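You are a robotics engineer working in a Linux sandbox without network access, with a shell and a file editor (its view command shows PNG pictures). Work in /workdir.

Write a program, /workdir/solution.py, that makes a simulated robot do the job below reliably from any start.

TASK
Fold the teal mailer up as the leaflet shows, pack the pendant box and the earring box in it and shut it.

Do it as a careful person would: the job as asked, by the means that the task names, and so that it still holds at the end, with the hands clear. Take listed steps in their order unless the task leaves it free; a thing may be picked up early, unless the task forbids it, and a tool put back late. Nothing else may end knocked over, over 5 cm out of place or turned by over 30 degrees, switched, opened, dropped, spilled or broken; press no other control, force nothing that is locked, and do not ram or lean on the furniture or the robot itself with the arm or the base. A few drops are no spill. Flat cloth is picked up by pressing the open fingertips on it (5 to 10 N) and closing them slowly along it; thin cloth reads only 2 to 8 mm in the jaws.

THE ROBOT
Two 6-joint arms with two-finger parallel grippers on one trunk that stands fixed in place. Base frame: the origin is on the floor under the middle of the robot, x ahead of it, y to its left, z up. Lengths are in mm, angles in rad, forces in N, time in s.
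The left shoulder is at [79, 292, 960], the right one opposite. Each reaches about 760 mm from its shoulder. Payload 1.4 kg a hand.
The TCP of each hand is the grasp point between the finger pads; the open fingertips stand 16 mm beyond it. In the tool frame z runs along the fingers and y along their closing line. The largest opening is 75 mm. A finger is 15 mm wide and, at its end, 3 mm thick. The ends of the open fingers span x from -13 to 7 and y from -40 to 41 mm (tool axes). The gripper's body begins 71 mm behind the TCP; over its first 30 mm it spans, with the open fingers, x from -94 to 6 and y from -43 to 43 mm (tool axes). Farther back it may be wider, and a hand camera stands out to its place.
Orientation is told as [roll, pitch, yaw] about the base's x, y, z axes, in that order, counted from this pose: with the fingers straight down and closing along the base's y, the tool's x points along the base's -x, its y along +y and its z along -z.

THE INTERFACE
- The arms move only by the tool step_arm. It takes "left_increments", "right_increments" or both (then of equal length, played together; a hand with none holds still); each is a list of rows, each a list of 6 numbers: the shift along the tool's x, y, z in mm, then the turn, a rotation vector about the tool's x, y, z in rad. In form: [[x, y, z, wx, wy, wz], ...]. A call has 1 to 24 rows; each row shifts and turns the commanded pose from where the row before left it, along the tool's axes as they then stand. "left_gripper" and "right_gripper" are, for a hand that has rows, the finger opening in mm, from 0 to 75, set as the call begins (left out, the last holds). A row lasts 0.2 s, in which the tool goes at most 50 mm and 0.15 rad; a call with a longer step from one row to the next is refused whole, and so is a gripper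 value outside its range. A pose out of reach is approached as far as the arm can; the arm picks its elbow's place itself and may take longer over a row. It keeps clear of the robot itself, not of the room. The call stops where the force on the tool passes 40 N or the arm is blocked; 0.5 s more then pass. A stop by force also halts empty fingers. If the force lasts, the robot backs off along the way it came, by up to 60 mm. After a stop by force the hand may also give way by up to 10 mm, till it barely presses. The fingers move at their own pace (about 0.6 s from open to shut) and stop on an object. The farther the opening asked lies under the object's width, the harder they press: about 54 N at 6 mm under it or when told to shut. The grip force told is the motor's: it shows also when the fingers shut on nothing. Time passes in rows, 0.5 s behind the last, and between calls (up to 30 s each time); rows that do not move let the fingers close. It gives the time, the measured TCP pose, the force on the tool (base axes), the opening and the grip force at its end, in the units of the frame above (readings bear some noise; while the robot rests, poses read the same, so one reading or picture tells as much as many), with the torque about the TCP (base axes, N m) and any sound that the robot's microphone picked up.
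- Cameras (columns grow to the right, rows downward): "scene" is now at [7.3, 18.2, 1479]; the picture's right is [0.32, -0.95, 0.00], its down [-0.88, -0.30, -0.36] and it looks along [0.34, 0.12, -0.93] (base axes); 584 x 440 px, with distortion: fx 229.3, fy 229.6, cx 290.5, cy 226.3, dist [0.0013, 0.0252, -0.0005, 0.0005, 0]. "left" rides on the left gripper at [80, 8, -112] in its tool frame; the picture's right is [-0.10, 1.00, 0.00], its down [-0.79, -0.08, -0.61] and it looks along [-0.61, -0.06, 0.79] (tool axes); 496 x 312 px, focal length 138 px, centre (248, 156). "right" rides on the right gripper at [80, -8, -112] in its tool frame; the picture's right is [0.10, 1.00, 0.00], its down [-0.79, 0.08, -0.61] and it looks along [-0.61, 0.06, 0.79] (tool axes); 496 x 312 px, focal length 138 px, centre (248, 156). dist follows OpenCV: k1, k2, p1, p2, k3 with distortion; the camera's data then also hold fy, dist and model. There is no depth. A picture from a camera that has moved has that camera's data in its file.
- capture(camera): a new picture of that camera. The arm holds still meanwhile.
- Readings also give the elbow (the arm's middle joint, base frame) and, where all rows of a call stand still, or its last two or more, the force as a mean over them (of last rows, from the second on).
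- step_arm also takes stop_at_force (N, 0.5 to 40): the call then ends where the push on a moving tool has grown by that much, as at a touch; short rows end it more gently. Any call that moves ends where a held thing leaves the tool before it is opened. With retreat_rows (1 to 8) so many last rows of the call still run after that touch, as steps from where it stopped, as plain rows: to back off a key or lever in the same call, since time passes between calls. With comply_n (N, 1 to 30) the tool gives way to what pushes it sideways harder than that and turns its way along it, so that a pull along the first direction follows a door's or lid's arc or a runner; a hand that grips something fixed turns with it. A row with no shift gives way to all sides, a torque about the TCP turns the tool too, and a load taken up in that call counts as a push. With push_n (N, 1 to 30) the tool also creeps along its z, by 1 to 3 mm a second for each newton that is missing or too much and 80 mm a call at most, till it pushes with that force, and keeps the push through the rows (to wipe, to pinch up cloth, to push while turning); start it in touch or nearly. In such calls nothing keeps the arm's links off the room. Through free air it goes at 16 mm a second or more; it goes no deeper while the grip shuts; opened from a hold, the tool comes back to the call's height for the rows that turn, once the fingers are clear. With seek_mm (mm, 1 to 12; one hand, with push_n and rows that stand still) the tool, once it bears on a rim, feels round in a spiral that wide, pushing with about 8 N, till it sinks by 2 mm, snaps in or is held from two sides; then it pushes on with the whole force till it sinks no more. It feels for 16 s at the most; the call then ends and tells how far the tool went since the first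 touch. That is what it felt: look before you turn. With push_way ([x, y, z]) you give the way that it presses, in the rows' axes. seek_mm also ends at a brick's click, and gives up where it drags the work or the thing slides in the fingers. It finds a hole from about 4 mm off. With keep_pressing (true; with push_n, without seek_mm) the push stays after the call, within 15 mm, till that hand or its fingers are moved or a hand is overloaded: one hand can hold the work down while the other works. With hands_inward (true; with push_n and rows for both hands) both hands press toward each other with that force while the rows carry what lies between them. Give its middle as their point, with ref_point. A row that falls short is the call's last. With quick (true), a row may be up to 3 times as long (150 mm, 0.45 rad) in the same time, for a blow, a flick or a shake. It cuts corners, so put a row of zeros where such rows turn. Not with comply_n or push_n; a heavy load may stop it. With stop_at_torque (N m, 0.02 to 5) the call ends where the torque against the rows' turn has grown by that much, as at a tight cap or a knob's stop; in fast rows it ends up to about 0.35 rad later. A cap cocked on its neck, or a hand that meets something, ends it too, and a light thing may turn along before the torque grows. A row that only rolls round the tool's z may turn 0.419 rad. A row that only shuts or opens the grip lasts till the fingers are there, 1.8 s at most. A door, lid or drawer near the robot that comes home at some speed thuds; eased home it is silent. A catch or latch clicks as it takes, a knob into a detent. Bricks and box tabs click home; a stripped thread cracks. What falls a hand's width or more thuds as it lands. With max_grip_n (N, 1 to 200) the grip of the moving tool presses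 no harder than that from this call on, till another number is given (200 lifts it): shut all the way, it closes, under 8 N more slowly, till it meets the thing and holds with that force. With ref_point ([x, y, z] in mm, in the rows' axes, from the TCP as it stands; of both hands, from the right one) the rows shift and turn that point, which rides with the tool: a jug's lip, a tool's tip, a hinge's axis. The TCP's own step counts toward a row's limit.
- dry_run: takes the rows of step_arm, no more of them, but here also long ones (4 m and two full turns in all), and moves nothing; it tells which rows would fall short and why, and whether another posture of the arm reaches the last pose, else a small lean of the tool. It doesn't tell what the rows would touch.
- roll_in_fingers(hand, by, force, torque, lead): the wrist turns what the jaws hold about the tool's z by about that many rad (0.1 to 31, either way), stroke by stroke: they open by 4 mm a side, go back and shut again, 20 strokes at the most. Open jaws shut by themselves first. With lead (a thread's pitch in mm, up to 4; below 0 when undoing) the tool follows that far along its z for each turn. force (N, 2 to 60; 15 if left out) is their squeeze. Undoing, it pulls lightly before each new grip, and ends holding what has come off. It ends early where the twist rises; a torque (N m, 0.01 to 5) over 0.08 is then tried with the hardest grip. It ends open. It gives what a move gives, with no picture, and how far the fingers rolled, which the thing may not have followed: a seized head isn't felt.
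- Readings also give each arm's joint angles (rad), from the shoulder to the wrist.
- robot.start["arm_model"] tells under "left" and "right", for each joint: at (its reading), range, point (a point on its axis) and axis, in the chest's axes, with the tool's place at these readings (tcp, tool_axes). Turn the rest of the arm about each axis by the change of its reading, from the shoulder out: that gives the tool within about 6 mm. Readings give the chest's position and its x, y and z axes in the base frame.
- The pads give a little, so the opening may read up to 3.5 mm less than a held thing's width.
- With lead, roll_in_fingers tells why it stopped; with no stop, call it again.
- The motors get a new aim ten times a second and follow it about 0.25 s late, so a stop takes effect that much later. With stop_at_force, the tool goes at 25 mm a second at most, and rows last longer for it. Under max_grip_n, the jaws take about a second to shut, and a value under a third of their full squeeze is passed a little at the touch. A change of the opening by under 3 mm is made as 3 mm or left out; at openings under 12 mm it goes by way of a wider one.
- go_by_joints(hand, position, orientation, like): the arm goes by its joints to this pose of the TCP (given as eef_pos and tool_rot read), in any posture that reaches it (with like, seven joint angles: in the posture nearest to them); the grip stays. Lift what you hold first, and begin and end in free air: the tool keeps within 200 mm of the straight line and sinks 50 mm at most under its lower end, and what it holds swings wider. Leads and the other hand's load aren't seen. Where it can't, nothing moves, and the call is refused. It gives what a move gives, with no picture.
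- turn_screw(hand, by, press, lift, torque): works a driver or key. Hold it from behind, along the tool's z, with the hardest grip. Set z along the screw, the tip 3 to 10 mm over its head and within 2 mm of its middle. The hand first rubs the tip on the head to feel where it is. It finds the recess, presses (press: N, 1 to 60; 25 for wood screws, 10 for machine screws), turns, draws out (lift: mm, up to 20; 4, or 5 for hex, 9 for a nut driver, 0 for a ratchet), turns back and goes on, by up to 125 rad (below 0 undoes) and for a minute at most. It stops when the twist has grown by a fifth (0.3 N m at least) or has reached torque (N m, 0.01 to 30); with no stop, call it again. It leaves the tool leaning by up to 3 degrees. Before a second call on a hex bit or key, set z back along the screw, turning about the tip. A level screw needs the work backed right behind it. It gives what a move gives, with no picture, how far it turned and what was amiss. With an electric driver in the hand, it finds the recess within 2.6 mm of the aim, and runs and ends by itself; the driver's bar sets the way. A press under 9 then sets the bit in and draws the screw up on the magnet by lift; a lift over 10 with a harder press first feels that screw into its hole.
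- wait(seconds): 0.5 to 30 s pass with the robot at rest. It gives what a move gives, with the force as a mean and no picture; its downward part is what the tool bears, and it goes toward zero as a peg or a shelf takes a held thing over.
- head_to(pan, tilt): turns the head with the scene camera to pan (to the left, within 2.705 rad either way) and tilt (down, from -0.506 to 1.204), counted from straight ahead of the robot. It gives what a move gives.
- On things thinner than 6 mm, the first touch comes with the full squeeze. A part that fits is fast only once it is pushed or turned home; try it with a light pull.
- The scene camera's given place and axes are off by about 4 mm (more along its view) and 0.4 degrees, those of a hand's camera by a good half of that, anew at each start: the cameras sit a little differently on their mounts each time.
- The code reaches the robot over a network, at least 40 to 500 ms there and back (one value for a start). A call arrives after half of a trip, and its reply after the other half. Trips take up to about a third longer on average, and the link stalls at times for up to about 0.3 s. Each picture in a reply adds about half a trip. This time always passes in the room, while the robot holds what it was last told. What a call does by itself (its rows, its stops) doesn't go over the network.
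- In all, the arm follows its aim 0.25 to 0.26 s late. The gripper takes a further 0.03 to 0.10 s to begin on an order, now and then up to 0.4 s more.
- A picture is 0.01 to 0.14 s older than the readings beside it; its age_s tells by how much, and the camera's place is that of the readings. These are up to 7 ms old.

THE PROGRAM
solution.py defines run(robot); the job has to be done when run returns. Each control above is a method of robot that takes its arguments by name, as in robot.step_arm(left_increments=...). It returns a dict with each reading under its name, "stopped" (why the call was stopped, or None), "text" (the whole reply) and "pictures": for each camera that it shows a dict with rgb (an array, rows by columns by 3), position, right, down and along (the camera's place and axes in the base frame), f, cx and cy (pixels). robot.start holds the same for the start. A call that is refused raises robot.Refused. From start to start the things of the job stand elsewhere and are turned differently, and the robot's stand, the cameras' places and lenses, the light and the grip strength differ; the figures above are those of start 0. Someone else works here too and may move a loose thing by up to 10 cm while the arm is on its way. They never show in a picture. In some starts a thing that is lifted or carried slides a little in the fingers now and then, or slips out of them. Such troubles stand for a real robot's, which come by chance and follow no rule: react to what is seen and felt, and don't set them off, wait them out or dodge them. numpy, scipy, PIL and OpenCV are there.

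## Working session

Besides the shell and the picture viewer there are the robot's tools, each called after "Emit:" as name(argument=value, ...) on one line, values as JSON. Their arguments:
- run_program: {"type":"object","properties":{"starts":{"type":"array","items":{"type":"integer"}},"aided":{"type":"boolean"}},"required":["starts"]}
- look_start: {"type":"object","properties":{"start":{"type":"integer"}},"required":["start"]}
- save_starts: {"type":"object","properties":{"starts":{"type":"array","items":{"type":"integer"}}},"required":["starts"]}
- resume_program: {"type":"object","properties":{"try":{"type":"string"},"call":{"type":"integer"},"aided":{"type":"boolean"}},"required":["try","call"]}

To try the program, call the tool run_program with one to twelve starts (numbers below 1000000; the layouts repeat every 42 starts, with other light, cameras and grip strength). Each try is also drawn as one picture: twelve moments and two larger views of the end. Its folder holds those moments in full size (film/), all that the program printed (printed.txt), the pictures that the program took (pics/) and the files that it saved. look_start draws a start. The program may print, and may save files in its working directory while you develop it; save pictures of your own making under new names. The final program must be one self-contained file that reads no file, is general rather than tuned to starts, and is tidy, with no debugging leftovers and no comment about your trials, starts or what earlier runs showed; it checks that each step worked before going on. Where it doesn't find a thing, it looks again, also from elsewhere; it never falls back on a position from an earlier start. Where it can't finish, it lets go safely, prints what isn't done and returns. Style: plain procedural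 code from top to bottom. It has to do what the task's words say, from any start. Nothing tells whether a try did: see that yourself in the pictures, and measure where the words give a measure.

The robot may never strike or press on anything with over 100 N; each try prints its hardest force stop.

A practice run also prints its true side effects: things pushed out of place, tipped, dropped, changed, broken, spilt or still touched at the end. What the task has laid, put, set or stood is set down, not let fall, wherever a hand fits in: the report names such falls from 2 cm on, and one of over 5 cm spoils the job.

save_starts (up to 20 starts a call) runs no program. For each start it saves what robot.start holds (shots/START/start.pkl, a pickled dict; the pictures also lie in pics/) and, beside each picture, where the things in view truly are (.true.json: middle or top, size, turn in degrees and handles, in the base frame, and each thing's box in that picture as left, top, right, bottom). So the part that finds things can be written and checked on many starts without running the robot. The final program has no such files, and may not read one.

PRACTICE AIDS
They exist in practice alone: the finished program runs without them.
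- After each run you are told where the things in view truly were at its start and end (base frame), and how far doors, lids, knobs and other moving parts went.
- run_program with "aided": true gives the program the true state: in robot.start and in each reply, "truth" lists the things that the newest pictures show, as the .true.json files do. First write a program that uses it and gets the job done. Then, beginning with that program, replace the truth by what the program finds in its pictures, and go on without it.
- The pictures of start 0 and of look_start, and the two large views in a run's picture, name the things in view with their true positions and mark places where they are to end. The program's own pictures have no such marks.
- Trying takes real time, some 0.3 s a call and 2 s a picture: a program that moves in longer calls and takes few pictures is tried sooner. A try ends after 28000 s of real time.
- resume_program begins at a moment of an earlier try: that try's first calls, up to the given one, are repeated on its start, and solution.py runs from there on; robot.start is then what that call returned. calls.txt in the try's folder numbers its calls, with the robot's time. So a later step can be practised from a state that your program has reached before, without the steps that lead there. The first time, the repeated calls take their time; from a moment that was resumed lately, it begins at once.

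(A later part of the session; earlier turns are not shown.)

```bash
cd /workdir; cat model.py motion.py
```

```text
from kin import *


# ---------------------------------------------------------------- the mailer
# Mailer frame: origin on the table under the middle of the base, x to the right, y toward the lid.

def blank():
    """Each panel: parent, a point of its crease, its outward direction and its outline, all as it lies flat."""
    def both(half):
        return half + [(-x, y) for x, y in half[::-1]]

    panels = {
        'base': (None, (0, 0), 0, both([(93.3, -51.5), (93.3, 51.5)])),
        'front wall': ('base', (0, -51.5), -90, both([(90, -114), (90, -51.5)])),
        'back wall': ('base', (0, 51.5), 90, both([(90, 51.5), (90, 114.4)])),
        'lid': ('back wall', (0, 114.4), 90, both([(82, 114.4), (82, 214)])),
        'tuck flap': ('lid', (0, 214), 90, both([(77, 214), (77, 252), (72, 265), (59, 270)]))}
    ear = [(90, 54), (137, 54), (137, 97.5), (112, 112), (90, 112)]
    for side, s in (('left ', -1), ('right ', 1)):
        for name, parent, point, outline in (
                ('front ear', 'front wall', (90, -83), [(x, -y) for x, y in ear[::-1]]),
                ('back ear', 'back wall', (90, 83), ear),
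                ('outer wall', 'base', (93.3, 0), [(93.3, -52), (156.3, -52), (156.3, 52), (93.3, 52)]),
                ('wall top', side + 'outer wall', (156.3, 0), [(156.3, -48.5), (163.3, -48.5), (163.3, 48.5), (156.3, 48.5)]),
                ('inner wall', side + 'wall top', (163.3, 0), [(163.3, -48.5), (224, -45.5), (224, 45.5), (163.3, 48.5)]),
                ('lid wing', 'lid', (82, 165), [(82, 115.5), (100, 122), (120, 138), (136, 159), (136, 186), (82, 205)])):
            panels[side + name] = (parent, (s * point[0], point[1]), 90 - 90 * s, [(s * x, y) for x, y in outline[::s]])
    return panels


BLANK = blank()
NAMES = list(BLANK)
INDEX = {name: i for i, name in enumerate(NAMES)}
PARENT = [INDEX.get(BLANK[name][0], -1) for name in NAMES]
FLAT = np.array([shift(*BLANK[name][1]) @ turn(2, BLANK[name][2]) for name in NAMES])
OUTLINE = [apply(inv(FLAT[i]), [(x, y, 0) for x, y in BLANK[name][3]])[:, :2] for i, name in enumerate(NAMES)]
CARD = 1.5


def borders(outline):
    """The lines round a convex outline as (nx, ny, c), positive outside, padded to eight."""
    d = unit(np.roll(outline, -1, 0) - outline)
    n = np.c_[d[:, 1], -d[:, 0]]
    return np.resize(np.c_[n, -(n * outline).sum(1)], (8, 3))


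BORDER = np.array([borders(outline) for outline in OUTLINE])

# The estimate S['x']: the mailer's place, its creases, how it is raised off the table,
# for each arm the joints' offsets, a shift, the camera's seat and the joints' passing play, and the scene camera's seat.
SLOT = {name: i for i, name in enumerate(['x', 'y', 'yaw'] + NAMES[1:] + ['lift', 'tilt', 'roll'])}
ARM = {'left': 22, 'right': 43, 'scene': 64}
SIZE = 70


def angle(name):
    return S['x'][SLOT[name]]


def shape(changes=None):
    """The mailer as estimated, with some figures changed; lists of figures give a run of shapes."""
    values = np.broadcast_arrays(0, *(changes or {}).values())
    x = S['x'][:22] + np.zeros(values[0].shape + (1,))
    for name, value in zip(changes or {}, values[1:]):
        x[..., SLOT[name]] = value
    return x


def mailer(x=None):
    x = S['x'] if x is None else x
    return shift(x[..., 0], x[..., 1], TABLE) @ turn(2, x[..., 2])


def panels(x):
    """Frames of all panels: x outward from the crease, y along it, z the way it folds."""
    x = np.asarray(x)
    lift, tilt, roll = np.moveaxis(x[..., 19:22], -1, 0)
    frames = [mailer(x) @ shift(0, 51.5, CARD + lift) @ turn(0, -tilt) @ turn(1, roll) @ shift(0, -51.5)]
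    for i in range(1, len(NAMES)):
        frames.append(frames[PARENT[i]] @ inv(FLAT[PARENT[i]]) @ FLAT[i] @ turn(1, -x[..., 2 + i]))
    return np.stack(frames, -3)


def panel(name, x=None):
    return panels(shape() if x is None else x)[..., INDEX[name], :, :]


def depth_in(name, points):
    """How far points of a panel's plane lie inside its outline."""
    return -(points[..., :2] @ BORDER[INDEX[name], :, :2].T + BORDER[INDEX[name], :, 2]).max(-1)


def inland(points):
    """How far points lie inside the table's front edge."""
    return points[..., :2] @ S['edge'][:2] - S['edge'][2]


RIM = [np.vstack([np.linspace(a, b, int(np.linalg.norm(b - a) / 18) + 1, endpoint=False) for a, b in zip(outline, np.roll(outline, -1, 0))])
       for outline in OUTLINE]


def box_distance(points, frame, half):
    d = np.abs(apply(inv(frame), points.reshape(-1, 3))) - half
    return (np.linalg.norm(np.maximum(d, 0), axis=1) + np.minimum(d.max(1), 0)).reshape(points.shape[:-1])


def plate_distance(points):
    return np.hypot(np.maximum(points[..., 0] - 172, 0), np.maximum(np.abs(points[..., 2] - 865) - 42, 0))


def card_points(frames):
    return np.concatenate([apply(frames[..., i, :, :], np.c_[rim, 0 * rim[:, 0]]) for i, rim in enumerate(RIM)], -2)


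def card_room(shapes):
    """Free room round the mailer in each of these shapes; its base has to stay on the table."""
    points = card_points(panels(shapes))
    free = np.minimum(plate_distance(points).min(-1), inland(points[..., :len(RIM[0]), :]).min(-1))
    for frame, half in S['things'].values():
        free = np.minimum(free, box_distance(points, frame, half).min(-1))
    return free


def card_distance(frames, points):
    """Distance of points (..., K, n, 3) from each panel of the K shapes: (..., K, panel, n)."""
    local = apply(inv(frames).astype(np.float32), points[..., None, :, :]).astype(np.float32)
    outside = (local[..., :2] @ np.swapaxes(BORDER[..., :2], 1, 2).astype(np.float32) + BORDER[:, None, :, 2].astype(np.float32)).max(-1)
    return np.hypot(np.maximum(outside, 0), local[..., 2]) - CARD


# ---------------------------------------------------------------- shapes of the robot
# Hand poses below are those of the fingertips' end, with the tool's axes.

TIP = 16.0
ARM_BALLS = np.array([
    [1, 0, 0, 264, 50], [2, 0, 0, 60, 40], [2, -18, 0, 118, 36], [2, -40, 0, 182, 38], [2, -60, 0, 245, 42],
    [2, -60, 16, 250, 42], [2, -60, -16, 250, 42], [3, 0, 0, 74, 34], [3, -38, 0, 74, 40], [3, 20, 0, 74, 40],
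    [3, -35, 0, 35, 38], [4, 0, 0, 0, 34], [4, 0, 0, 35, 32]])


def hand_balls(opening):
    """Balls (x, y, z, radius) that fill the hand."""
    balls = []
    for h, width, count in ((1.5, 12, 3), (7, 17, 3), (13, 22, 3), (20, 28, 3), (28, 34, 3), (38, 41, 3), (50, 50, 3), (62, 60, 3), (74, 80, 4)):
        r = 1.25 + 0.115 * h
        for x in np.linspace(6 - r, 6 - width + r, count):
            balls += [(x, s * (opening / 2 + r), -h, r) for s in (-1, 1)]
    balls += [(x, y, -98, 15) for x in (-8, -32, -56, -80) for y in (-29, 0, 29)]
    return np.array(balls + [(-44, 0, -130, 32), (10, 0, -135, 12), (45, 0, -138, 12), (92, 0, -132, 24)])


def calibrated(hand, q, x=None):
    """True link frames for joint readings q."""
    c = (S['x'] if x is None else x)[..., ARM[hand]:]
    return shift(*c[..., 6:9].T)[..., None, :, :] @ links(hand, q + c[..., :6] + c[..., 15:21])


def tip_pose(hand, q):
    return calibrated(hand, q)[..., 5, :, :] @ shift(0, 0, TIP)


def joints_for(hand, T):
    c = S['x'][ARM[hand]:]
    return inverse(hand, shift(*-c[6:9]) @ T @ shift(0, 0, -TIP)) - c[:6] - c[15:21]


def body(hand, q, opening, frames=calibrated):
    """Centres (..., n, 3) and radii of the balls of arm and hand, and how far each lies behind the fingertips."""
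    F = frames(hand, q)
    G = F[..., ARM_BALLS[:, 0], :, :]
    arm = (G[..., :3, :3] @ ARM_BALLS[:, 1:4, None])[..., 0] + G[..., :3, 3]
    balls = np.vstack([hand_balls(opening), *S['load'].get(hand, [])])
    centres = np.concatenate([arm, apply(F[..., 5, :, :] @ shift(0, 0, TIP), balls[:, :3])], -2)
    return centres, np.r_[ARM_BALLS[:, 4], balls[:, 3]], np.r_[np.full(len(ARM_BALLS), 200), -balls[:, 2]]


def room(hand, q, opening, shapes=None, touching=()):
    """Least free room (mm) along joint paths (..., K, 6); the fingertips may be nearer to the panels that they are to touch."""
    centres, radii, behind = body(hand, q, opening)
    near = np.maximum(0, 16 - 0.3 * behind) * bool(touching)
    slack = 0.3 * near - radii
    free = centres[..., 2] - TABLE + near - radii
    frames = panels(np.atleast_2d(shape() if shapes is None else shapes))
    free = np.minimum(free, (card_distance(frames, centres) + 0.7 * np.outer([name in touching for name in NAMES], near)).min(-2) + slack)
    for frame, half in S['things'].values():
        free = np.minimum(free, box_distance(centres, frame, half) + slack)
    free = np.minimum(free, np.where(np.arange(len(radii)) > 3, plate_distance(centres) - radii - 12, 99))
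    limits = 2.5 * np.minimum(q - LOW, HIGH - q).min(-1)
    return np.minimum(free.min(-1), limits).min(-1)


def arm_gap(hand, q, other_q):
    """Free room between the two arms, less a margin for the robot's own guard."""
    def coarse(hand, q):
        centres, radii, behind = body(hand, q, S['opening'][hand], links)
        keep = (behind > 70) | (np.arange(len(behind)) % 5 == 0)
        return centres[..., keep, :], radii[keep]

    (a, ra), (b, rb) = coarse(hand, q), coarse(other(hand), other_q)
    d = (a * a).sum(-1)[..., :, None] + (b * b).sum(-1)[..., None, :] - 2 * a @ np.swapaxes(b, -1, -2)
    return (np.sqrt(np.maximum(d, 0)) - ra[:, None] - rb).min((-1, -2)) - 25


def other(hand):
    return 'left' if hand == 'right' else 'right'
from model import *


# ---------------------------------------------------------------- moving

STIFFNESS = np.array([400, 400, 400, 10, 10, 10.0])
FRICTION = np.array([0.12, 0.22, 0.22, 0.55, 0.7, 0.55])  # degrees by which a moving joint trails its aim
RANDOM = np.random.default_rng(0)


class Trouble(Exception):
    """A step that could not be done."""


def note(reply):
    S['reply'] = reply
    S['clicked'] = S.get('clicked') or 'heard: click' in reply['text']
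    S['q'] = {hand: inverse(hand, reading(reply, hand)) for hand in HANDS}
    return reply


def where(hand):
    return tip_pose(hand, S['q'][hand])


def sag(hand, q, load):
    """How far the soft joints have to be aimed past q for the hand to exert a load: force (N) and torque (N mm)."""
    J = jacobian(hand, q, apply(forward(hand, q), [0, 0, TIP]))
    return np.degrees(J @ load / 1000 / STIFFNESS)


def bearing(T, point, force):
    """The load of a force that acts at a point of the hand."""
    return np.r_[force, np.cross(T[:3, :3] @ point, force)]


def drive(paths, speed=40, rest=0, grip=None, **options):
    """Play joint paths, one for each hand in paths, at so many mm a row."""
    paths = {hand: np.vstack([S['aim'][hand], path]) for hand, path in paths.items()}
    count = max(len(path) for path in paths.values())
    paths = {hand: path[np.minimum(np.arange(count), len(path) - 1)] for hand, path in paths.items()}
    fine = np.linspace(0, count - 1, 12 * (count - 1) + 1)
    need = np.zeros(len(fine) - 1)
    speed = np.interp(fine[1:], np.arange(1, count), np.resize(speed, count - 1))

    def at(path, t):
        return np.stack([np.interp(t, np.arange(count), path[:, j]) for j in range(6)], 1)

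    for hand, path in paths.items():
        q = at(path, fine)
        T = forward(hand, q)
        step = inv(T[:-1]) @ T[1:]
        spin = Rotation.from_matrix(step[:, :3, :3]).magnitude()
        need = np.max([need, np.linalg.norm(step[:, :3, 3], axis=1) / speed, spin / np.minimum(0.115, speed / 150),
                       np.abs(np.diff(q, axis=0)).max(1) / 10], 0)
    clock = np.r_[0, np.cumsum(need + 1e-6)]
    t = np.interp(np.linspace(0, clock[-1], int(clock[-1]) + 2), clock, fine)
    t = np.r_[t, [count - 1] * rest]
    aims = {hand: at(path, t) for hand, path in paths.items()}
    for hand in paths if grip is not None else ():
        options[hand + '_gripper'] = S['opening'][hand] = float(grip)
    sent = {hand: [S['sent'][hand]] for hand in paths}
    for hand, q in aims.items():
        for aim, step in zip(q[1:], np.diff(q, axis=0)):
            S['trail'][hand] = np.clip(S['trail'][hand] + 3 * step, -FRICTION, FRICTION)
            sent[hand].append(aim + S['trail'][hand] + S['bias'][hand])
    for first in range(0, len(t) - 1, 24):
        for hand, q in sent.items():
            T = forward(hand, np.array(q[first:first + 25]))
            options[hand + '_increments'] = [untwist(step).tolist() for step in inv(T[:-1]) @ T[1:]]
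            S['aim'][hand], S['sent'][hand] = aims[hand][first:first + 25][-1], q[first:first + 25][-1]
        reply = note(S['robot'].step_arm(**options))
        short = re.search(r'(?:as far as the arm can:|stopped in) row (\d+)', reply['text'])
        if reply['stopped'] or short:
            row = first + (int(short[1]) if short else 1)
            rest = {hand: aims[hand][min(row, len(t) - 1):] if hand in aims else S['aim'][hand] for hand in HANDS}
            for hand in HANDS if reply['stopped'] else aims:
                S['lost'].add(hand)
                S['aim'][hand] = S['sent'][hand] = S['q'][hand] if reply['stopped'] else sent[hand][row - 1]
            debug('stopped:', reply['stopped'], [l for l in reply['text'].split('\n') if 'reach' in l], reply['left_force'], reply['right_force'])
            if 'held thing' in str(reply['stopped']) and not S['load']:
                return drive(rest, speed.min())
            S['goal'].update({hand: (where(hand), np.zeros(6)) for hand in HANDS})
            raise Trouble('a hand met something' if reply['stopped'] else 'a pose was out of reach')


def recall(hand):
    """After a stop, tell a hand in free air anew where it is."""
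    if hand in S['lost']:
        T = forward(hand, S['q'][hand])
        S['aim'][hand] = S['sent'][hand] = S['q'][hand]
        S['goal'][hand] = where(hand), np.zeros(6)
        note(S['robot'].go_by_joints(hand=hand, position=T[:3, 3].tolist(),
                                     orientation=Rotation.from_matrix((T @ DOWN)[:3, :3]).as_euler('xyz').tolist()))
        S['lost'].remove(hand)


def between(A, B, count):
    spin = untwist(inv(A) @ B)[3:]
    return np.array([pose(A @ twist([0, 0, 0, *spin * t]), A[:3, 3] + t * (B - A)[:3, 3]) for t in np.linspace(0, 1, count + 1)[1:]])


def aim_along(hand, poses, forces=None):
    """Joint aims that take the fingertips straight through these poses, pressing with these forces."""
    poses = np.reshape(poses, (-1, 4, 4))
    loads = np.zeros((len(poses), 6))
    if forces is not None:
        loads[:, :np.shape(forces)[-1]] = forces
    last, last_force = S['goal'][hand]
    path = []
    for T, force in zip(poses, loads):
        for k, P in enumerate(between(last, T, 4)):
            q = joints_for(hand, P)
            path.append(np.clip(q + sag(hand, q, last_force + (force - last_force) * (k + 1) / 4), LOW + [1, 1, -12, 1, 1, 1], HIGH - 1))
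        last, last_force = T, force
    S['goal'][hand] = last, last_force


def move(hand, poses, forces=None, **options):
    drive({hand: aim_along(hand, poses, forces)}, **options)


def settle(hand, goal, within=1.5, tries=2, **options):
    """Go to a pose in free air and learn what the joints fall short by."""
    move(hand, goal, speed=20, **options)
    for _ in range(tries):
        if np.linalg.norm((goal - where(hand))[:3, 3]) > within:
            S['bias'][hand] = np.clip(S['bias'][hand] + 0.6 * (S['aim'][hand] - S['q'][hand]), -2 * FRICTION - 0.2, 2 * FRICTION + 0.2)
            move(hand, goal)


def route(hand, goal, opening):
    """A joint path to goal that keeps clear of everything: two trees are grown from its ends till they meet."""
    ends = np.clip([joints_for(hand, S['goal'][hand][0]), goal], LOW + 1, HIGH - 1)
    tips = tip_pose(hand, ends)

    def free(q):
        return np.minimum(room(hand, q[:, None], opening), arm_gap(hand, q, S['q'][other(hand)]))

    def line(a, b):
        return np.linspace(a, b, int(np.abs(b - a).max() / 1.5) + 3)[1:]

    def reach(a, b):
        """The part of the straight way from a to b that is clear, and whether that is all of it."""
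        path = line(a, b)
        for first in range(0, len(path), 12):
            q = path[first:first + 12]
            gone = np.linalg.norm(tip_pose(hand, q)[:, None, :3, 3] - tips[:, :3, 3], axis=2)
            clear = free(q) > np.minimum((start_room - 2 + 0.15 * gone).min(1), 22)
            if not clear.all():
                return path[:max(first + clear.argmin() - 1, 0)], False
        return path, True

    def branch(tree, node):
        return branch(tree, tree[node][1]) + [tree[node][0]] if node else [tree[0][0]]

    start_room = free(ends)
    if start_room[1] < -8:
        raise Trouble('no room for the %s hand at its goal' % hand)
    trees = [[(q, 0)] for q in ends]
    for attempt in range(1200):
        side = attempt % 2
        tree, far = trees[side], trees[1 - side]
        node = RANDOM.integers(len(tree))
        if attempt < 2:
            target = tree[0][0]
        elif RANDOM.random() < 0.7:
            T = tip_pose(hand, tree[node][0])
            target = joints_for(hand, shift(*RANDOM.normal([0, 0, 50], 45)) @ T @ shift(0, 0, -RANDOM.uniform(0, 80)))
        else:
            target = tree[node][0] + RANDOM.normal(0, 25, 6)
        grown = reach(tree[node][0], np.clip(target, LOW, HIGH))[0]
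        if len(grown):
            tree.append((grown[-1], node))
            nearest = np.argmin([np.abs(q - grown[-1]).max() for q, _ in far])
            if reach(grown[-1], far[nearest][0])[1]:
                way = branch(tree, len(tree) - 1) + branch(far, nearest)[::-1]
                way = way[::-1] if side else way
                break
    else:
        raise Trouble('no free way for the %s hand' % hand)
    path = np.vstack([way[0]] + [line(a, b) for a, b in zip(way, way[1:])])
    for _ in range(40 * (attempt > 1)):
        i, j = sorted(RANDOM.integers(len(path), size=2))
        if j > i + 4 and reach(path[i], path[j])[1]:
            path = np.vstack([path[:i + 1], line(path[i], path[j]), path[j + 1:]])
    return path


def travel(hand, goal, grip=None):
    opening = S['opening'][hand] if grip is None else grip
    recall(hand)
    S['x'][ARM[hand] + 15:ARM[hand] + 21] = 0
    path = route(hand, joints_for(hand, goal), opening)
    S['goal'][hand] = goal, np.zeros(6)
    drive({hand: path}, speed=np.clip(0.7 * room(hand, path[:, None], opening), 10, 40), grip=grip)


def stance(yaw, toward=0.0, lean=0.0):
    """A hand pointing down, its back toward yaw, its wrist leaning by lean toward that direction."""
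    return turn(2, toward) @ turn(1, lean) @ turn(2, np.subtract(yaw, toward)) @ DOWN


def stances(count, lean=60):
    return stance(RANDOM.uniform(-180, 180, count), RANDOM.uniform(-180, 180, count), lean * np.sqrt(RANDOM.uniform(0, 1, count)))


def rate(hand, paths, opening, shapes=None, cost=0.0, beside=None, touching=NAMES, smooth=True):
    """Marks for candidate paths (N, K, 4, 4): free room in mm, less their cost. beside holds the other arm's joints meanwhile."""
    q = joints_for(hand, paths)
    inside = np.minimum(q - LOW, HIGH - q).min((1, 2))
    cost = cost + smooth * np.maximum(np.abs(np.diff(q, axis=1)).max((1, 2), initial=0) - 60, 0) + 0.15 * np.maximum(56 - q[..., 2].min(1), 0)
    low = np.minimum(apply(paths, [[-87, -35, -98], [-87, 35, -98], [92, 0, -132]])[..., 2].min((1, 2)) - TABLE - 25, 0)
    good = np.argsort(0.2 * cost - np.minimum(2.5 * inside, 8) - low)[:450]
    parts = np.array_split(good, len(good) // 40 + 1)
    free = np.concatenate([room(hand, q[part], opening, shapes, touching) for part in parts])
    marks = np.full(len(paths), -9999.0)
    marks[good] = np.minimum(free, 14) + 0.03 * np.minimum(inside[good], 25) - cost[good] + 2 * np.minimum(free - 5, 0)
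    if beside is not None:
        gap = np.concatenate([arm_gap(hand, q[part], beside).min(-1) for part in parts])
        marks[good] += 0.2 * np.minimum(gap - 35, 0) + 2 * np.minimum(gap - 12, 0)
    return marks


def search(low, high, judge, count=1500, rounds=8, seed=None):
    """The best figures between low and high, and their mark: good ones that differ are varied in the next round."""
    width = np.subtract(high, low) + 1e-9
    figures = RANDOM.uniform(low, high, (count, len(low)))
    if seed is not None:
        figures[0] = seed
    for k in range(rounds):
        marks = judge(figures)
        best = []
        for n in np.argsort(-marks):
            if len(best) < 14 and all(np.abs((figures[n] - figures[best]) / width).max(1) > 0.3 * max(1 - 1.6 * k / rounds, 0)):
                best.append(n)
        parents = figures[np.resize(best, 140)]
        spread = 0.1 * 0.15 ** (k / rounds) * width * (RANDOM.random(parents.shape) < 0.6)
        figures, mark = np.clip(np.vstack([figures[best], parents + RANDOM.normal(0, 1, spread.shape) * spread]), low, high), marks[best[0]]
    return figures[0], mark
```

```bash
cd /workdir; cat dev.py; cat st.sh g.sh tr.sh v.sh w.sh; ls runs | tail -30; ./st.sh 083 | cut -c1-260
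```

```text
from main import *
import sys, pickle, os, time
np.set_printoptions(precision=1, suppress=True, linewidth=200)
FAKE = os.environ.get('FAKE')
def debug(*a): print('%6.1f' % S['reply']['clock'], *[round(x, 1) if isinstance(x, float) else x for x in a])
def described(T):
    T = inv(mailer()) @ T; u = -T[:3, 2]; lean = np.degrees(np.arccos(np.clip(u[2], -1, 1))); to = np.degrees(np.arctan2(u[1], u[0]))
    R = turn(2, to) @ turn(1, -lean) @ turn(2, -to) @ T
    return '(%.0f %.0f %.0f|y%.0f l%.0f>%.0f)' % (*T[:3, 3], np.degrees(np.arctan2(-R[1, 0], -R[0, 0])), lean, to)
def short(n): return ''.join(w[0] for w in n.split())
def changes():
    "what has truly changed since it was last told"
    out = []
    for n in NAMES[1:]:
        t = S['true'].get('teal mailer ' + n)
        if t and abs(t['now'] - S['told'].get(n, 0)) >= 1.5: S['told'][n] = t['now']; out.append('%s %.0f' % (short(n), t['now']))
    m = S['true'].get('teal mailer')
    if m:
        p = np.array([*m['centre'], m['yaw'], m['tilt']])
        if np.abs(p - S['told'].get('at', 0)).max() >= 2: S['told']['at'] = p; out.append('at %d,%d,%d,%d t%d' % tuple(p))
    return ' '.join(out)
def report(loose):
    if FAKE or not S['true']: return
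    bad = ['%s %.0f(%.0f)' % (short(n), angle(n), S['fresh']['teal mailer ' + n]['now']) for n in NAMES[1:] if 'teal mailer ' + n in S['fresh'] and abs(angle(n) - S['fresh']['teal mailer ' + n]['now']) > 4]
    m = S['true'].get('teal mailer'); c = changes()
    d = S['x'][:3] - [*m['centre'][:2], m['yaw']] if m else S['x'][:3] * 0
    moved = np.abs(d - S.get('offset', 99)).max() > 2.5
    if moved: S['offset'] = d
    if bad or c or moved or S['matched'].sum() < .65 * S['seen'].sum(): debug('  look %d/%d' % (S['matched'].sum(), S['seen'].sum()), c, 'off %s' % d if moved else '', 'WRONG ' + ' '.join(bad) if bad else '')
    S['log'].append(dict(tag='estimate', loose=loose, x=S['x'].copy(), P=S['P'].copy()))
    for n in NAMES[1:] if S.get('cheat') else ():
        t = S['fresh'].get('teal mailer ' + n)
        if t and abs(angle(n) - t['now']) > 6: S['x'][SLOT[n]] = t['now']
    S['fresh'] = {}
def true_things():
    T = S['true']
    for n, key in (('order board', 'board'), ('mailer leaflet', 'leaflet'), ('pendant box', 'pendant box'), ('earring box', 'earring box')):
        if n in T: S['things'][key] = shift(*T[n]['centre']) @ turn(2, T[n]['yaw']), np.array(T[n]['size']) / 2
    if 'mailer leaflet' in T:
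        t = T['mailer leaflet']
        S['things']['leaflet'] = shift(*t['centre']) @ turn(2, t['yaw']) @ turn(0, 54) @ shift(0, 0, -58), np.array([210, 164, 60.])
    if 'order board' not in T and 'pendant box' in T and 'earring box' in T and 'board' not in S['things']:
        a, b = np.array(T['pendant box']['centre']), np.array(T['earring box']['centre'])
        S['things']['board'] = shift(*(a + b)[:2] / 2, 746) @ turn(2, np.degrees(np.arctan2(*(a - b)[1::-1]))), np.array([100, 60, 6.])
def peek(hand, name, tell=True):
    if FAKE: S['true'].setdefault('teal mailer ' + name, {'now': 0})
    if FAKE or not S['true']: return
    S['fresh'] = {}; S['robot'].capture(camera=hand)
    if 'teal mailer ' + name not in S['fresh']: S['robot'].capture(camera='scene')
    if 'teal mailer ' + name not in S['fresh']: S['robot'].capture(camera=other(hand))
    c = tell and changes()
    if c: print('         peek', c)
    S['fresh'] = {}
class Counted:
    def __init__(s, r): s.r = r
    def __getattr__(s, k):
        v = getattr(s.r, k)
        if k in ('start', 'Refused'): return v
        def call(**a):
            S['calls'] += 1
            r = v(**a)
            if FAKE: return r
            with open('texts.txt', 'a') as f: print('##', S['calls'], k, {n: len(x) if 'increm' in n else x for n, x in a.items()}, '\n' + r['text'], file=f)
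            for l in r['text'].split('\n'):
                if any(w in l.lower() for w in ('click', 'sound', 'thud')): debug('SOUND', l)
            if k == 'capture':
                new = {t['name']: t for t in r.get('truth') or []}; S['true'].update(new); S['fresh'].update(new)
                S['log'].append(dict(tag='pic', cam=a['camera'], pic=r['pictures'][a['camera']], truth=r.get('truth'), q=dict(S['q']), x=S['x'].copy(), seat=dict(S['seat']), r={k: v for k, v in S['reply'].items() if k != 'pictures'}))
            return r
        return call
def item_truth(name):
    t = S['fresh'].get(name)
    return t and (t['centre'], t['yaw'], t['tilt'])
if FAKE:
    def look(*loose, by=None, otherwise=None): pass
    def survey():
        m = S['true']['teal mailer']; S['x'][:3] = *m['centre'][:2], m['yaw']; true_things(); S['surveyed'] = True
        import pickle; c = pickle.load(open('/workdir/corners.pkl', 'rb'))[int(FAKE) % 42]
        corner = lying_at(np.array(c), 0); S['edge'] = np.r_[corner[:2, 1], corner[:2, 1] @ c[:2]]; S['things']['wall'] = corner @ shift(300), np.array([300, 2000, 2000])
    def spotted(views, name, near, reach): return True
    def find_board(*a): pass
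    def pictures(*a): return []
begin0, stage0, run0 = begin, stage, run
def begin(robot):
    if not FAKE: sys.stdout = open('out.txt', 'w', buffering=1)
    if 'STATE' in globals(): return resume(robot)
    begin0(Counted(robot))
    S.update(calls=0, log=[], told={}, fresh={}, passed=set())
    S['true'] = {t['name']: t for t in robot.start.get('truth') or []}
def checkpoint(name=''):
    "the state, to be embedded for resume_program"
    state = {k: v for k, v in S.items() if k not in ('robot', 'log')}
    state['reply'] = {k: v for k, v in S['reply'].items() if k not in ('pictures', 'truth')}
    if not FAKE: pickle.dump(state, open('state_%d.pkl' % S['calls'], 'wb'))
    debug('==', S['calls'], name)
DEPTH, COUNT, LIMIT = [0], {}, 1500
def stage(what, done, step, tries, enough=None):
    def marked():
        checkpoint(what)
        if S['reply']['clock'] > LIMIT and 'clear' not in what: raise Unfinished('finish in time')
        step()
    top = DEPTH[0] == 0
    if top:
        COUNT[what] = COUNT.get(what, 0) + 1
        key = what + (str(COUNT[what]) if COUNT[what] > 1 else '')
        if key in S['passed'] or what == 'flatten the left lid wing' and 'flatten the lid wing' in S['passed']: return
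    DEPTH[0] += 1
    try: stage0(what, done, marked, tries, enough)
    finally: DEPTH[0] -= 1
    if top: S['passed'].add(key)
def resume(robot):
    import base64
    def fits(entry):
        st = robot.start
        if 'left_eef_pos' in st: return abs(st['clock'] - entry[0])
        return min(abs(p['f'] - entry[1][n][0]) + abs(p['cx'] - entry[1][n][1]) + abs(p['cy'] - entry[1][n][2]) for n, p in st['pictures'].items())
    entry = STATE[0] if FAKE or len(STATE) == 1 else min(STATE, key=fits)
    S.update(pickle.loads(base64.b64decode(entry[2])), robot=Counted(robot), log=[])
    print('resumed at', S['calls'], S['reply']['clock'], list(robot.start)[:4])
    if 'latched' not in S:
        S['latched'] = {side for side in HANDS if 'roll the %s wall' % side in S['passed']}
        S['passed'].discard('fold the left lid wing2')
        if 'roll the left wall' in S['passed']: S['passed'].add('fold the left lid wing')
    if FAKE:
        robot.G = globals(); robot.T = {h: forward(h, S['sent'][h]) for h in HANDS}; robot.w = dict(S['opening']); note(robot.reply())
    elif 'left_eef_pos' in robot.start: note(robot.start)
def run(robot):
    t = time.time()
    try: run0(robot)
    except Exception:
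        import traceback; traceback.print_exc(file=sys.stdout)
    if S['true'] and not FAKE: S['told'] = {}; look()
    debug('END real %d cpu %d' % (time.time() - t, time.process_time()))
    if not FAKE: pickle.dump(S['log'], open('log.pkl', 'wb'))
#!/bin/bash
# st.sh RUNPREFIX: tries per stage and troubles
for d in runs/$1_start*; do echo -n "${d##*start}: "; grep -E "==|While|Not done|Traceback|END|folded" $d/out.txt | sed -E 's/^ *[0-9.]+ == [0-9]+ //; s/While trying to [^:]*: (.*)/!\1/; s/fold the //; s/^ *([0-9]+)\.[0-9] END.*/END\1/; s/the //g; s/ within reach//; s/^Not done.*/NOTDONE/' | awk '{ if ($0 ~ /^!/) {o=substr($0,1,16); gsub(/ /,"_",o)} else if (NF>1) {o=""; for(i=1;i<=NF;i++) o=o substr($i,1,1)} else o=$0; if (o==p) n++; else {if (p!="") printf "%s%s ", p, (n>1?"*" n:""); p=o; n=1} } END {printf "%s\n", p}' | cut -c1-${2:-330}; done
#!/bin/bash
# g.sh run "stage" seconds [width] [nth]: log from the nth start of a stage
t=$(awk -v p="$2" -v n=${5:-1} '$0 ~ "== .*" p {if (++k==n) {print int($1); exit}}' runs/$1/out.txt)
echo "--- $1"; X=${X:-SOUND} ./v.sh $1 $t $((t+$3)) 400 | grep -v -E '^[0-9.]+ look [0-9/]+ *$' | sed -E 's/ off \[[^]]*\]//; s/\(the readings.*//; s/; the commanded.*//' | cut -c1-${4:-150}
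#!/bin/bash
# tr.sh run key...: true values of these creases over the stages
r=$1; shift
awk -v keys="$*" 'BEGIN{n=split(keys,K," "); for(i=1;i<=n;i++)k[K[i]]=1} /==/{s=""; for(i=4;i<=NF;i++) if($i!="the") s=s substr($i,1,1); st=s; next} /^While/{printf "! "} /peek|look/{o=""; for(i=1;i<NF;i++){if($i=="WRONG")break; if($i in k)o=o $i ($1=="peek"?"^":"=") $(i+1) " "} if(o!=""){ if(st!=last){printf "[%s] ", st; last=st}; printf "%s", o}} END{print ""}' runs/$r/out.txt
#!/bin/bash
# v.sh run from to [width]: log between two clock times, without the chatter
awk -v a=$2 -v b=$3 '{t=($1+0>0)?$1+0:t} t>=a && t<=b' runs/$1/out.txt | grep -v -E "${X:-SOUND|squeezed|seating|shutting|room}" | sed -E 's/ +/ /g; s/^ ([0-9]+)\.[0-9]/\1/' | cut -c1-${4:-170}
#!/bin/bash
# like v.sh, without plain looks
./v.sh $1 $2 $3 400 | sed -E 's/ WRONG.*//; s/ off \[[^]]*\]//; s/ look [0-9]+\/[0-9]+/ L/' | grep -v -E '^[0-9]+ L *$' | grep -v -E "${Y:- got | push | pin (left|right) }" | sed -E 's/^[0-9]+ (plan|L) /\1 /; s/ work//' | cut -c1-${4:-150} | awk '/==/{printf "\n"} {printf "%s | ", $0} END {print ""}'
078_start37
078_start39
078_start4
079_start0
079_start1
079_start11
079_start2
079_start20
079_start27
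079_start29
079_start3
079_start34
079_start39
079_start41
079_start5
080_start2
081_start2
082_start2
083_start14
083_start17
083_start23
083_start32
083_start42
083_start43
083_start47
083_start53
083_start69
083_start71
083_start8
083_start81
14: fmab sb*2 riw liw llw fw*2 bw*2 fllw !left_hand_misse st*2 lbe lfe rbe rfe rlw*3 fllw !hands_cannot_sl fllw !hands_cannot_sl fllw rlw*3 !a_hand_met_some rlw*2 !a_hand_met_some rlw NOTDONE thc END1515
17: fmab sb*2 riw*2 liw llw fw*3 bw !right_hand_miss bw*2 fllw st*2 lbe lfe rbe rfe rlw*4 !a_hand_met_some rlw*4 !a_hand_met_some rlw*2 !a_hand_met_some NOTDONE thc END1341
23: fmab sb riw liw llw fw*3 !a_hand_met_some fw bw !right_hand_miss bw !right_hand_miss bw*2 fllw st*2 lbe lfe*2 rbe*2 rfe rlw*2 !no_free_way_for rlw !hands_cannot_sl rlw fllw !hands_cannot_sl fllw !hands_cannot_sl fllw !hands_cannot_sl*2 rlw fllw !hands_cann
32: fmab sb*2 riw liw llw*2 fw*3 bw !right_hand_miss bw !right_hand_miss bw !a_hand_met_some bw*2 !hands_cannot_ge bw fllw st*3 lbe lfe rbe rfe rlw*2 rrw*2 fb pb*2 NOTDONE thc END1515
42: fmab sb !a_hand_met_some !a_pose_was_out_*10 NOTDONE !a_pose_was_out_*4 END203
43: fmab sb*2 riw liw llw fw*3 bw*2 fllw st*2 lbe lfe rbe rfe rlw*2 !no_free_way_for rlw*2 !a_hand_met_some rlw*6 !a_hand_met_some NOTDONE thc END1365
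47: fmab sb*2 riw liw llw fw*2 bw !a_hand_met_some bw*2 !a_hand_met_some bw !right_hand_miss bw !right_hand_miss bw fllw st*2 lbe lfe rbe rfe rlw*2 rrw*2 fb pb*2 tf llw rlw sl Tmifpas thc END1481
53: fmab sb*2 riw liw llw fw*3 bw !right_hand_miss bw*2 fllw st*2 lbe lfe !hands_cannot_ge lfe rbe rfe rlw*2 rrw*2 !mailer_has_been rrw !mailer_has_been rrw*2 fb pb*3 llw rlw sl NOTDONE thc END1582
69: fmab sb !a_pose_was_out_*2 sb riw liw llw fw*3 bw*2 fllw st*2 lbe lfe rbe*2 rfe rlw*3 !a_hand_met_some rlw*2 !a_hand_met_some rlw fllw !hands_cannot_sl fllw !hands_cannot_ge fllw !hands_cannot_ge rlw fllw rlw !a_hand_met_some rlw NOTDONE thc END1523
71: fmab sb*2 riw liw llw*2 fw*2 bw*2 fllw st*2 lbe lfe rbe !hands_cannot_ge rbe rfe rlw*2 rrw*2 fb pb*5 tf llw rlw sl Tmifpas thc END1494
8: fmab sb !a_hand_met_some*4 riw liw llw fw*3 bw !right_hand_miss bw*2 fllw st*2 lbe*2 lfe rbe rfe rlw*2 rrw*2 fb pb*5 tf llw rlw sl Tmifpas thc END1398
81: fmab sb*2 riw liw llw fw*3 bw*2 fllw st*2 lbe lfe rbe rfe rlw*4 !a_hand_met_some rlw*6 NOTDONE thc END1404
```

```bash
cd /workdir; for s in 14 17 43 69 81 47 71 8 53 32 23; do echo -n "$s: "; ./tr.sh 083_start$s bw fw | cut -c1-520; done
```

```text
14: [ffw] fw=14 fw^160 fw=92 [fbw] bw^97 bw=46 bw^153 bw=90 ! [fllw] fw=80 bw=86 [flbe] bw^78 [frbe] bw=76 [rlw] fw=78 bw=74 bw^93 bw=91 fw^93 bw^68 ! ! [fllw] fw=88 bw=71 fw=82 bw=73 bw^93 bw=91 bw^88 [rlw] fw^87 fw^90 bw^84 bw^81 ! bw=82 bw^77 bw^93 bw=90 ! [thc] fw=91 bw=90 
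17: [ffw] fw=16 fw=24 fw^161 fw=94 ! [fbw] bw^98 bw=47 fw^90 bw^147 bw=85 [fllw] fw=86 bw^84 [flbe] bw=81 bw^75 [flfe] fw^80 [frbe] bw=73 bw^70 [frfe] fw^83 fw=81 [rlw] bw^90 bw=85 bw^82 bw^86 ! bw=84 bw^77 bw^93 bw=84 fw^82 bw^81 bw^77 bw^78 bw^81 ! bw^93 bw=84 bw^82 bw^86 ! bw=81 [thc] fw=84 bw=81 
43: [ffw] fw=7 fw=15 fw^147 fw=86 [fbw] bw^94 bw=44 bw^88 bw=80 [flbe] bw=66 bw^61 [flfe] fw^76 [frbe] bw^66 [rlw] bw^92 bw=80 ! bw^93 bw=80 fw^93 fw=86 bw^78 bw^84 ! bw=79 bw^93 bw=79 bw^77 bw^79 bw^76 bw^78 bw^76 bw^78 bw^76 bw^77 bw^81 ! bw=74 [thc] fw=85 bw=74 
69: ! ! [ffw] fw=14 fw=24 fw^157 fw=91 [fbw] bw^95 bw=45 bw^149 bw=87 [fllw] fw=79 [flbe] bw=80 bw^74 [flfe] fw^77 fw=75 [frbe] bw^56 bw=58 bw=60 [frfe] fw^78 [rlw] bw^93 bw=80 fw^93 fw=91 bw^77 bw^78 bw^82 ! bw=79 bw^91 bw=79 fw^89 ! bw=76 ! [fllw] bw=70 fw=73 ! ! bw^90 bw=77 fw^93 fw=91 bw^76 bw^78 bw=75 bw^93 bw=77 bw^76 bw^77 [rlw] bw^79 ! bw=75 [thc] fw=90 bw=75 
81: [ffw] fw=5 fw=18 fw^158 fw=91 [fbw] bw^94 bw=44 bw=42 fw^85 bw^149 bw=86 [fllw] fw=82 [flbe] fw=83 bw=75 [flfe] bw=73 fw^80 [frbe] bw^71 [frfe] fw^77 [rlw] fw=81 fw=78 fw=75 bw^93 bw=86 fw^93 fw^91 bw^83 bw^79 bw^86 ! bw=83 bw^76 bw^78 bw^73 fw^89 fw=86 bw=70 [thc] fw=87 bw=70 
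47: [ffw] fw=18 fw^148 fw=87 ! [fbw] bw^91 bw=44 ! ! bw=42 ! bw^146 bw=85 [fllw] fw=80 [stwr] bw=80 bw=78 [flbe] bw^72 [flfe] fw^74 [frbe] bw^73 bw=70 [frfe] fw^72 [rlw] bw^93 bw=85 fw^91 fw=87 bw^83 bw=88 [rrw] fw=88 [ftf] bw^86 bw=89 [sl] bw^91 [thc] fw=89 bw=91 
71: [ffw] fw=16 fw^159 fw=92 [fbw] bw^95 bw=46 bw^150 bw=88 [fllw] fw=80 [flbe] bw=81 bw=78 bw^72 [flfe] fw^74 ! [frbe] bw^70 bw=68 [frfe] fw^78 fw=76 [rlw] fw=74 bw=65 bw^91 bw=88 fw^93 fw^91 bw^85 [rrw] bw=88 [ftf] fw^89 bw^86 bw=89 [frlw] bw^88 bw=89 [sl] bw^91 [thc] fw=89 bw=91 
8: ! ! ! ! [ffw] fw=5 fw=18 fw^154 fw=90 ! [fbw] fw=88 bw^96 bw=46 bw^148 bw=86 [fllw] fw=79 [flbe] bw=82 bw^80 bw^71 [flfe] fw^78 [frbe] bw^65 [rlw] bw^93 bw=86 fw^93 fw=90 bw^85 fw^89 [rrw] bw=88 [sl] bw^91 [thc] fw=89 bw=91 
53: [ffw] fw=12 fw=23 fw^160 fw=93 ! [fbw] fw=92 bw^97 bw=44 bw^149 bw=87 [fllw] fw=80 [flbe] fw=86 bw=84 bw^71 ! [flfe] fw^80 [frfe] fw=77 [rlw] bw^93 bw=87 fw^93 fw^91 bw^84 [rrw] bw=88 ! ! [fllw] fw=90 [frlw] fw=91 bw=90 fw^89 [thc] fw=89 bw=89 
32: [ffw] fw=9 fw=19 fw^143 fw=84 ! ! ! [fbw] bw^96 bw=46 ! bw=43 bw=40 fw^76 bw^150 bw=87 [fllw] fw=74 fw=73 bw=80 [flbe] bw=77 bw^72 [frfe] fw^75 [rlw] bw^70 bw^91 bw=88 fw^89 fw=84 bw^84 fw=88 [rrw] bw=88 [thc] fw=89 bw=89 
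23: [ffw] fw=9 fw=23 ! fw=77 fw=71 fw^148 fw=87 ! [fbw] fw=85 ! bw^94 bw=46 bw^149 bw=87 [fllw] fw=72 bw^86 bw=87 [flbe] bw=73 bw^70 [flfe] bw=68 fw^98 fw=87 fw^77 fw=75 [frbe] bw^72 bw^69 [frfe] fw=74 ! [rlw] bw=70 bw=85 bw^93 ! bw=90 ! ! ! ! ! ! ! ! ! ! ! ! [thc] fw=74 bw=89 
```

```bash
cd /workdir; for s in 81 17 47 32; do echo "-- $s"; awk '/ bite /{n++} n==1' runs/083_start$s/out.txt | head -22 | grep -v SOUND | sed -E 's/ +/ /g' | cut -c1-130 | awk '/==/{exit} {print}'; ./tr.sh 083_start$s lbe lfe | cut -c1-200; done
```

```text
-- 81
1019.1 bite left [ 0.8 20.2 0.1 -0.7 38.1]
 peek lfe 90 lbe 90 low 90 lwt 20 liw 39
 peek fw 91 bw 83 lwt 78 liw 86
1034.0 squeezed 8.8 23.6 (-91 0 15|y90 l20>-89) [0.3, 0.9, -0.7]
 peek lwt 69 liw 111
1036.9 seating 11.8 18.3 (-93 -4 13|y90 l20>-71) [0.1, 6.0, 9.9]
 peek lwt 72 liw 108
1039.4 seating 9.3 12.2 (-94 -2 12|y90 l20>-96) [3.8, -2.3, 4.3]
1042.1 seating 14.1 18.2 (-93 -4 11|y90 l21>-65) [0.1, 6.8, 7.2]
 peek lwt 74 liw 106
1045.1 seating 9.4 19.0 (-94 -7 9|y90 l19>-99) [5.9, -5.7, 0.0]
 peek at 418,46,741,-79 t0
1048.0 seating 13.0 18.6 (-93 -8 12|y90 l20>-64) [-0.1, 7.6, 7.9]
 peek at 418,46,743,-79 t1
1052.8 look 223/273 lfe 87 lbe 85 low 51 lwt 41 liw 63 at 418,46,741,-79 t0 WRONG lwt 54(41) liw 52(63) riw 17(12)
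[ffw] lfe^-69 lfe=-38 [fbw] lbe^-29 lbe=-14 [flbe] lbe^155 lbe=85 [flfe] lfe^154 lfe=86 [rlw] lfe^98 lbe^96 lfe=86 lbe=85 lbe=83 lfe=89 lfe=86 lbe^88 lbe=85 lfe^88 lfe^90 lbe^90 lfe=87 lbe=85 lfe^89 l
-- 17
 890.0 bite left [ 0.8 19.6 0.9 -0.9 32. ]
 peek lfe 102 lbe 103 low 92 lwt 19 liw 40 at 413,38,743,-72 t1
 peek bw 82 lfe 90 lbe 90 low 90 lwt 72 liw 88 at 413,39,741,-72 t0
 906.5 squeezed 8.4 39.7 (-92 -2 14|y90 l19>-90) [1.2, -2.3, 0.1]
 peek lwt 69 liw 111
 909.2 seating 11.2 19.9 (-93 -6 12|y90 l20>-71) [1.4, 7.5, 11.3]
 peek lwt 74 liw 106
 912.0 seating 9.6 16.2 (-95 -4 11|y90 l20>-98) [3.5, -5.7, 4.0]
 915.0 seating 13.4 19.6 (-94 -5 11|y90 l21>-66) [3.3, 3.4, 10.4]
 peek lwt 76 liw 104
 918.6 seating 10.4 18.8 (-95 -5 10|y90 l20>-101) [4.5, -7.0, 1.2]
 peek lwt 72 liw 107
 921.8 seating 12.6 18.8 (-94 -7 11|y90 l20>-66) [-0.9, 5.9, 8.2]
 peek lwt 76 liw 104
 926.3 look 265/314 lfe 84 lbe 80 low 51 lwt 44 liw 63 WRONG lwt 54(44) liw 55(63)
[ffw] lfe^-78 lfe=-42 ! [fbw] lbe^-23 lbe=-11 [flbe] lbe^143 lbe=80 [flfe] lfe^151 lfe=84 [rlw] lfe^90 lbe^90 lfe=84 lbe=80 lbe^86 lbe=80 lfe^102 lbe^103 lfe^90 lbe^90 lfe=84 lbe=80 lfe^87 lfe^89 lfe=
-- 47
1053.6 bite left [ 0. 13. -10.9 -0.2 37.5]
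 peek lfe 90 low 90 lwt 17 liw 42
 peek bw 83 lwt 88 liw 75
1071.5 squeezed 8.8 19.7 (-91 -11 14|y90 l13>-88) [1.1, 2.0, 4.4]
 peek lwt 69 liw 111
1074.3 seating 12.8 18.7 (-93 -12 12|y89 l15>-59) [3.1, 6.1, 15.6]
 peek lwt 79 liw 102
1077.1 seating 9.2 12.9 (-93 -11 9|y90 l13>-99) [3.9, -2.6, 3.5]
1080.1 seating 14.5 16.8 (-93 -13 9|y89 l15>-52) [-0.7, 8.7, 7.8]
1085.1 look 219/267 bw 88 liw 100 
[ffw] lfe^-30 lfe=-14 ! ! ! ! [fbw] lbe^-21 lbe=-9 [flbe] lbe^153 lbe=85 [flfe] lfe^154 lfe=86 [rlw] lfe^100 lbe^99 lfe=86 lbe=85 lbe^88 lbe=85 lfe^90 [ftf] lbe=89 [thc] lfe=89 lbe=89 
-- 32
1344.7 bite left [ 0.5 20.3 -0.1 -1.7 39.5]
 peek lfe 90 lbe 90 low 90 lwt 29 liw 26
 peek bw 84 lwt 92 liw 70 at 377,45,741,-87 t0
1363.1 squeezed 8.8 18.5 (-91 -0 14|y90 l20>-91) [-0.3, 2.5, 0.7]
 peek lwt 70 liw 110
1366.3 seating 12.1 16.1 (-93 -2 12|y90 l21>-71) [-2.3, 6.8, 19.0]
 peek lwt 80 liw 100
1371.4 look 213/250 fw 88 
[ffw] lfe^-18 lfe=-7 ! ! ! ! [fbw] lbe=-3 lbe=-2 lbe^-33 lbe=-17 [fllw] lbe=-20 lbe=-17 [flbe] lbe^152 lbe=84 [flfe] lfe^152 lfe=84 [rlw] lfe^101 lbe^98 lfe=84 lbe=84 lbe^87 lbe=84 lfe^90 lbe^90 [thc]
```

```bash
cd /workdir; for s in 14 17 43 69 81 47 71 8 53 32 23; do echo -n "$s: "; tail -1 runs/083_start$s/out.txt | tr '\n' ' '; echo -n " calls "; grep -c '^##' runs/083_start$s/texts.txt | tr '\n' ' '; echo -n " pics "; grep -c '^## [0-9]* capture' runs/083_start$s/texts.txt;  done; grep "==" runs/083_start71/out.txt | awk '{printf "%d:%s %s %s %s | ", $1, $3, $4, $6, $7}'; grep -h "python\|cpu" /dev/null; nproc
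```

```text
14: 1515.7 END real 3370 cpu 620  calls 870  pics 287
17: 1341.4 END real 2847 cpu 364  calls 905  pics 295
43: 1365.8 END real 2319 cpu 229  calls 762  pics 262
69: 1523.1 END real 3368 cpu 670  calls 954  pics 323
81: 1404.8 END real 3018 cpu 481  calls 869  pics 285
47: 1481.3 END real 3213 cpu 540  calls 827  pics 271
71: 1494.4 END real 3191 cpu 528  calls 823  pics 263
8: 1398.3 END real 2689 cpu 371  calls 870  pics 286
53: 1582.2 END real 3355 cpu 622  calls 852  pics 285
32: 1515.1 END real 3401 cpu 670  calls 894  pics 280
23: 1512.8 END real 4325 cpu 1729  calls 677  pics 243
0:0 find mailer and | 65:29 slide blank within | 114:63 slide blank within | 114:63 fold right inner | 143:82 fold left inner | 173:100 fold left lid | 202:120 fold left lid | 229:137 fold front wall | 254:153 fold front wall | 303:179 fold back wall | 358:206 fold back wall | 405:234 flatten left lid | 433:250 slide tray within | 481:287 slide tray within | 481:287 fold left back | 536:314 fold left front | 586:340 fold right back | 681:383 fold right back | 749:409 fold right front | 779:425 roll left wall | 833:458 roll left wall | 943:529 roll right wall | 998:562 roll right wall | 1059:600 find boxes  | 1073:609 pack boxes  | 1104:627 pack boxes  | 1137:639 pack boxes  | 1170:652 pack boxes  | 1200:672 pack boxes  | 1233:693 fold tuck flap | 1280:715 fold left lid | 1307:731 fold right lid | 1412:771 shut lid  | 1478:814 take hands clear | 2
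```

```bash
cd /workdir; X=SOUND ./v.sh 083_start42 20 120 230 | head -40; echo; X=SOUND ./v.sh 083_start8 20 200 200 | head -40
```

```text
31 look 148/151 at 285,130,741,-8 t0 off [-3.1 2.8 0.4] 
64 room [ 606.7 -432. ] [ 0.7 0.7 131.4] [-531. 456.6 -0.4] [1.5 2.6 3.1 3.9 4.6] ('leaflet', array([664.9, 366.3, 838.6])) ('board', array([ 585.5, -177.4, 746. ])) ('pendant box', array([ 628.3, -196.9, 760.3])) ('earring box', 
64 == 28 slide the blank within reach
64 slide [360.8 61.9 -71.2] [273.3 83.3 -41.7] -0.6 14.1 13.4
96 pin right (115 -54 2|y157 l10>152) [-1.1, -2.9, 10.0] dz -1.7 roll 0.7
106 pin left (13 180 4|y-32 l12>144) [1.4, -1.1, 7.0] dz -0.6 roll -0.7
109 look 235/249 at 283,89,742,-35 t0 
114 look 212/229 at 353,65,742,-64 t0 
118 stopped: stopped in row 9 (left hand): the force on the tool passed its limit at 41 N (the readings are from after the stop); the commanded pose is now the measured one [] [1.8, -1.7, 15.9] [1.1, 1.0, 5.0]
While trying to slide the blank within reach: a hand met something.

29 look 155/158 at 271,140,741,-34 t0 off [ 1.5 -1.9 -0.1] 
59 room [ 580.1 -325.2] [ 0.7 0.7 175.9] [-607.6 430.5 6. ] [1.5 2.5 3.3 4.4 4.2] ('leaflet', array([539.4, 519.9, 838.6])) ('board', array([587.8, -12.8, 746. ])) ('pendant box', array([626.5, -30.4,
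59 == 27 slide the blank within reach
59 slide [395. 45. -69.] [261.9 144.4 -47.1] -16.8 14.5 14.7
79 pin right (122 -20 2|y40 l1>-149) [-3.2, -3.8, 10.0] dz -0.7 roll -0.2
87 pin left (-47 140 2|y127 l2>-7) [-2.8, -0.2, 10.9] dz -1.5 roll 0.9
89 look 185/197 at 266,143,741,-45 t0 off [-1.1 -0.4 -0.3] 
94 look 197/218 at 370,62,742,-62 t0 off [ 1.6 -1.9 0.1] 
98 stopped: stopped in row 12 (left hand): the force on the tool passed its limit at 47 N (the readings are from after the stop); the commanded pose is now the measured one [] [-1.8, 3.2, 10.7] [-0.6,
While trying to slide the blank within reach: a hand met something.
100 stopped: stopped in row 8 (left hand): the force on the tool passed its limit at 45 N (the readings are from after the stop); the commanded pose is now the measured one [] [-1.3, 3.3, 7.2] [0.4, 0
102 look 146/211 at 383,48,742,-64 t0 off [-3.2 4.2 -0.2] 
107 stopped: stopped in row 9 (left hand): the force on the tool passed its limit at 46 N (the readings are from after the stop); the commanded pose is now the measured one [] [3.2, 1.4, 9.7] [0.6, -0
While trying to slide the blank within reach: a hand met something.
110 look 218/232 off [-0.1 0.6 -0.4] 
115 stopped: stopped in row 10 (left hand): the force on the tool passed its limit at 41 N (the readings are from after the stop); the commanded pose is now the measured one [] [-0.9, 2.2, 7.0] [0.8, 
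While trying to slide the blank within reach: a hand met something.
123 stopped: stopped in row 9 (left hand): the force on the tool passed its limit at 40 N (the readings are from after the stop); the commanded pose is now the measured one [] [-0.8, 3.3, 9.8] [0.6, -
While trying to fold the right inner wall: a hand met something.
127 look 168/244 at 370,34,742,-62 t0 
139 look 214/221 at 350,26,742,-59 t0 
139 == 89 fold the right inner wall
139 plan lever right inner wall 12.3
164 lever right riw to49 level -0.8 slant 1.2 risen -1.8 [-4. 3.3 0.9] [74.1 15.7 65.7 6.1 64.2 0.1]
166 look 123/128 riw 13 at 347,31,742,-58 t0 off [ 1.2 -2.1 -0.1] 
166 == 108 fold the left inner wall
166 plan lever left inner wall -26.5
166 slide [395. 45. -69.] [354.1 27.7 -61.2] -6.3 14.7 14.7
188 pin right (137 -10 0|y10 l3>164) [-3.4, -2.1, 8.8] dz -2.9 roll -0.9
197 pin left (-128 58 1|y-29 l2>95) [-2.5, -0.1, 7.1] dz -1.6 roll -1.2
199 look 269/294 at 353,28,742,-61 t0 
```

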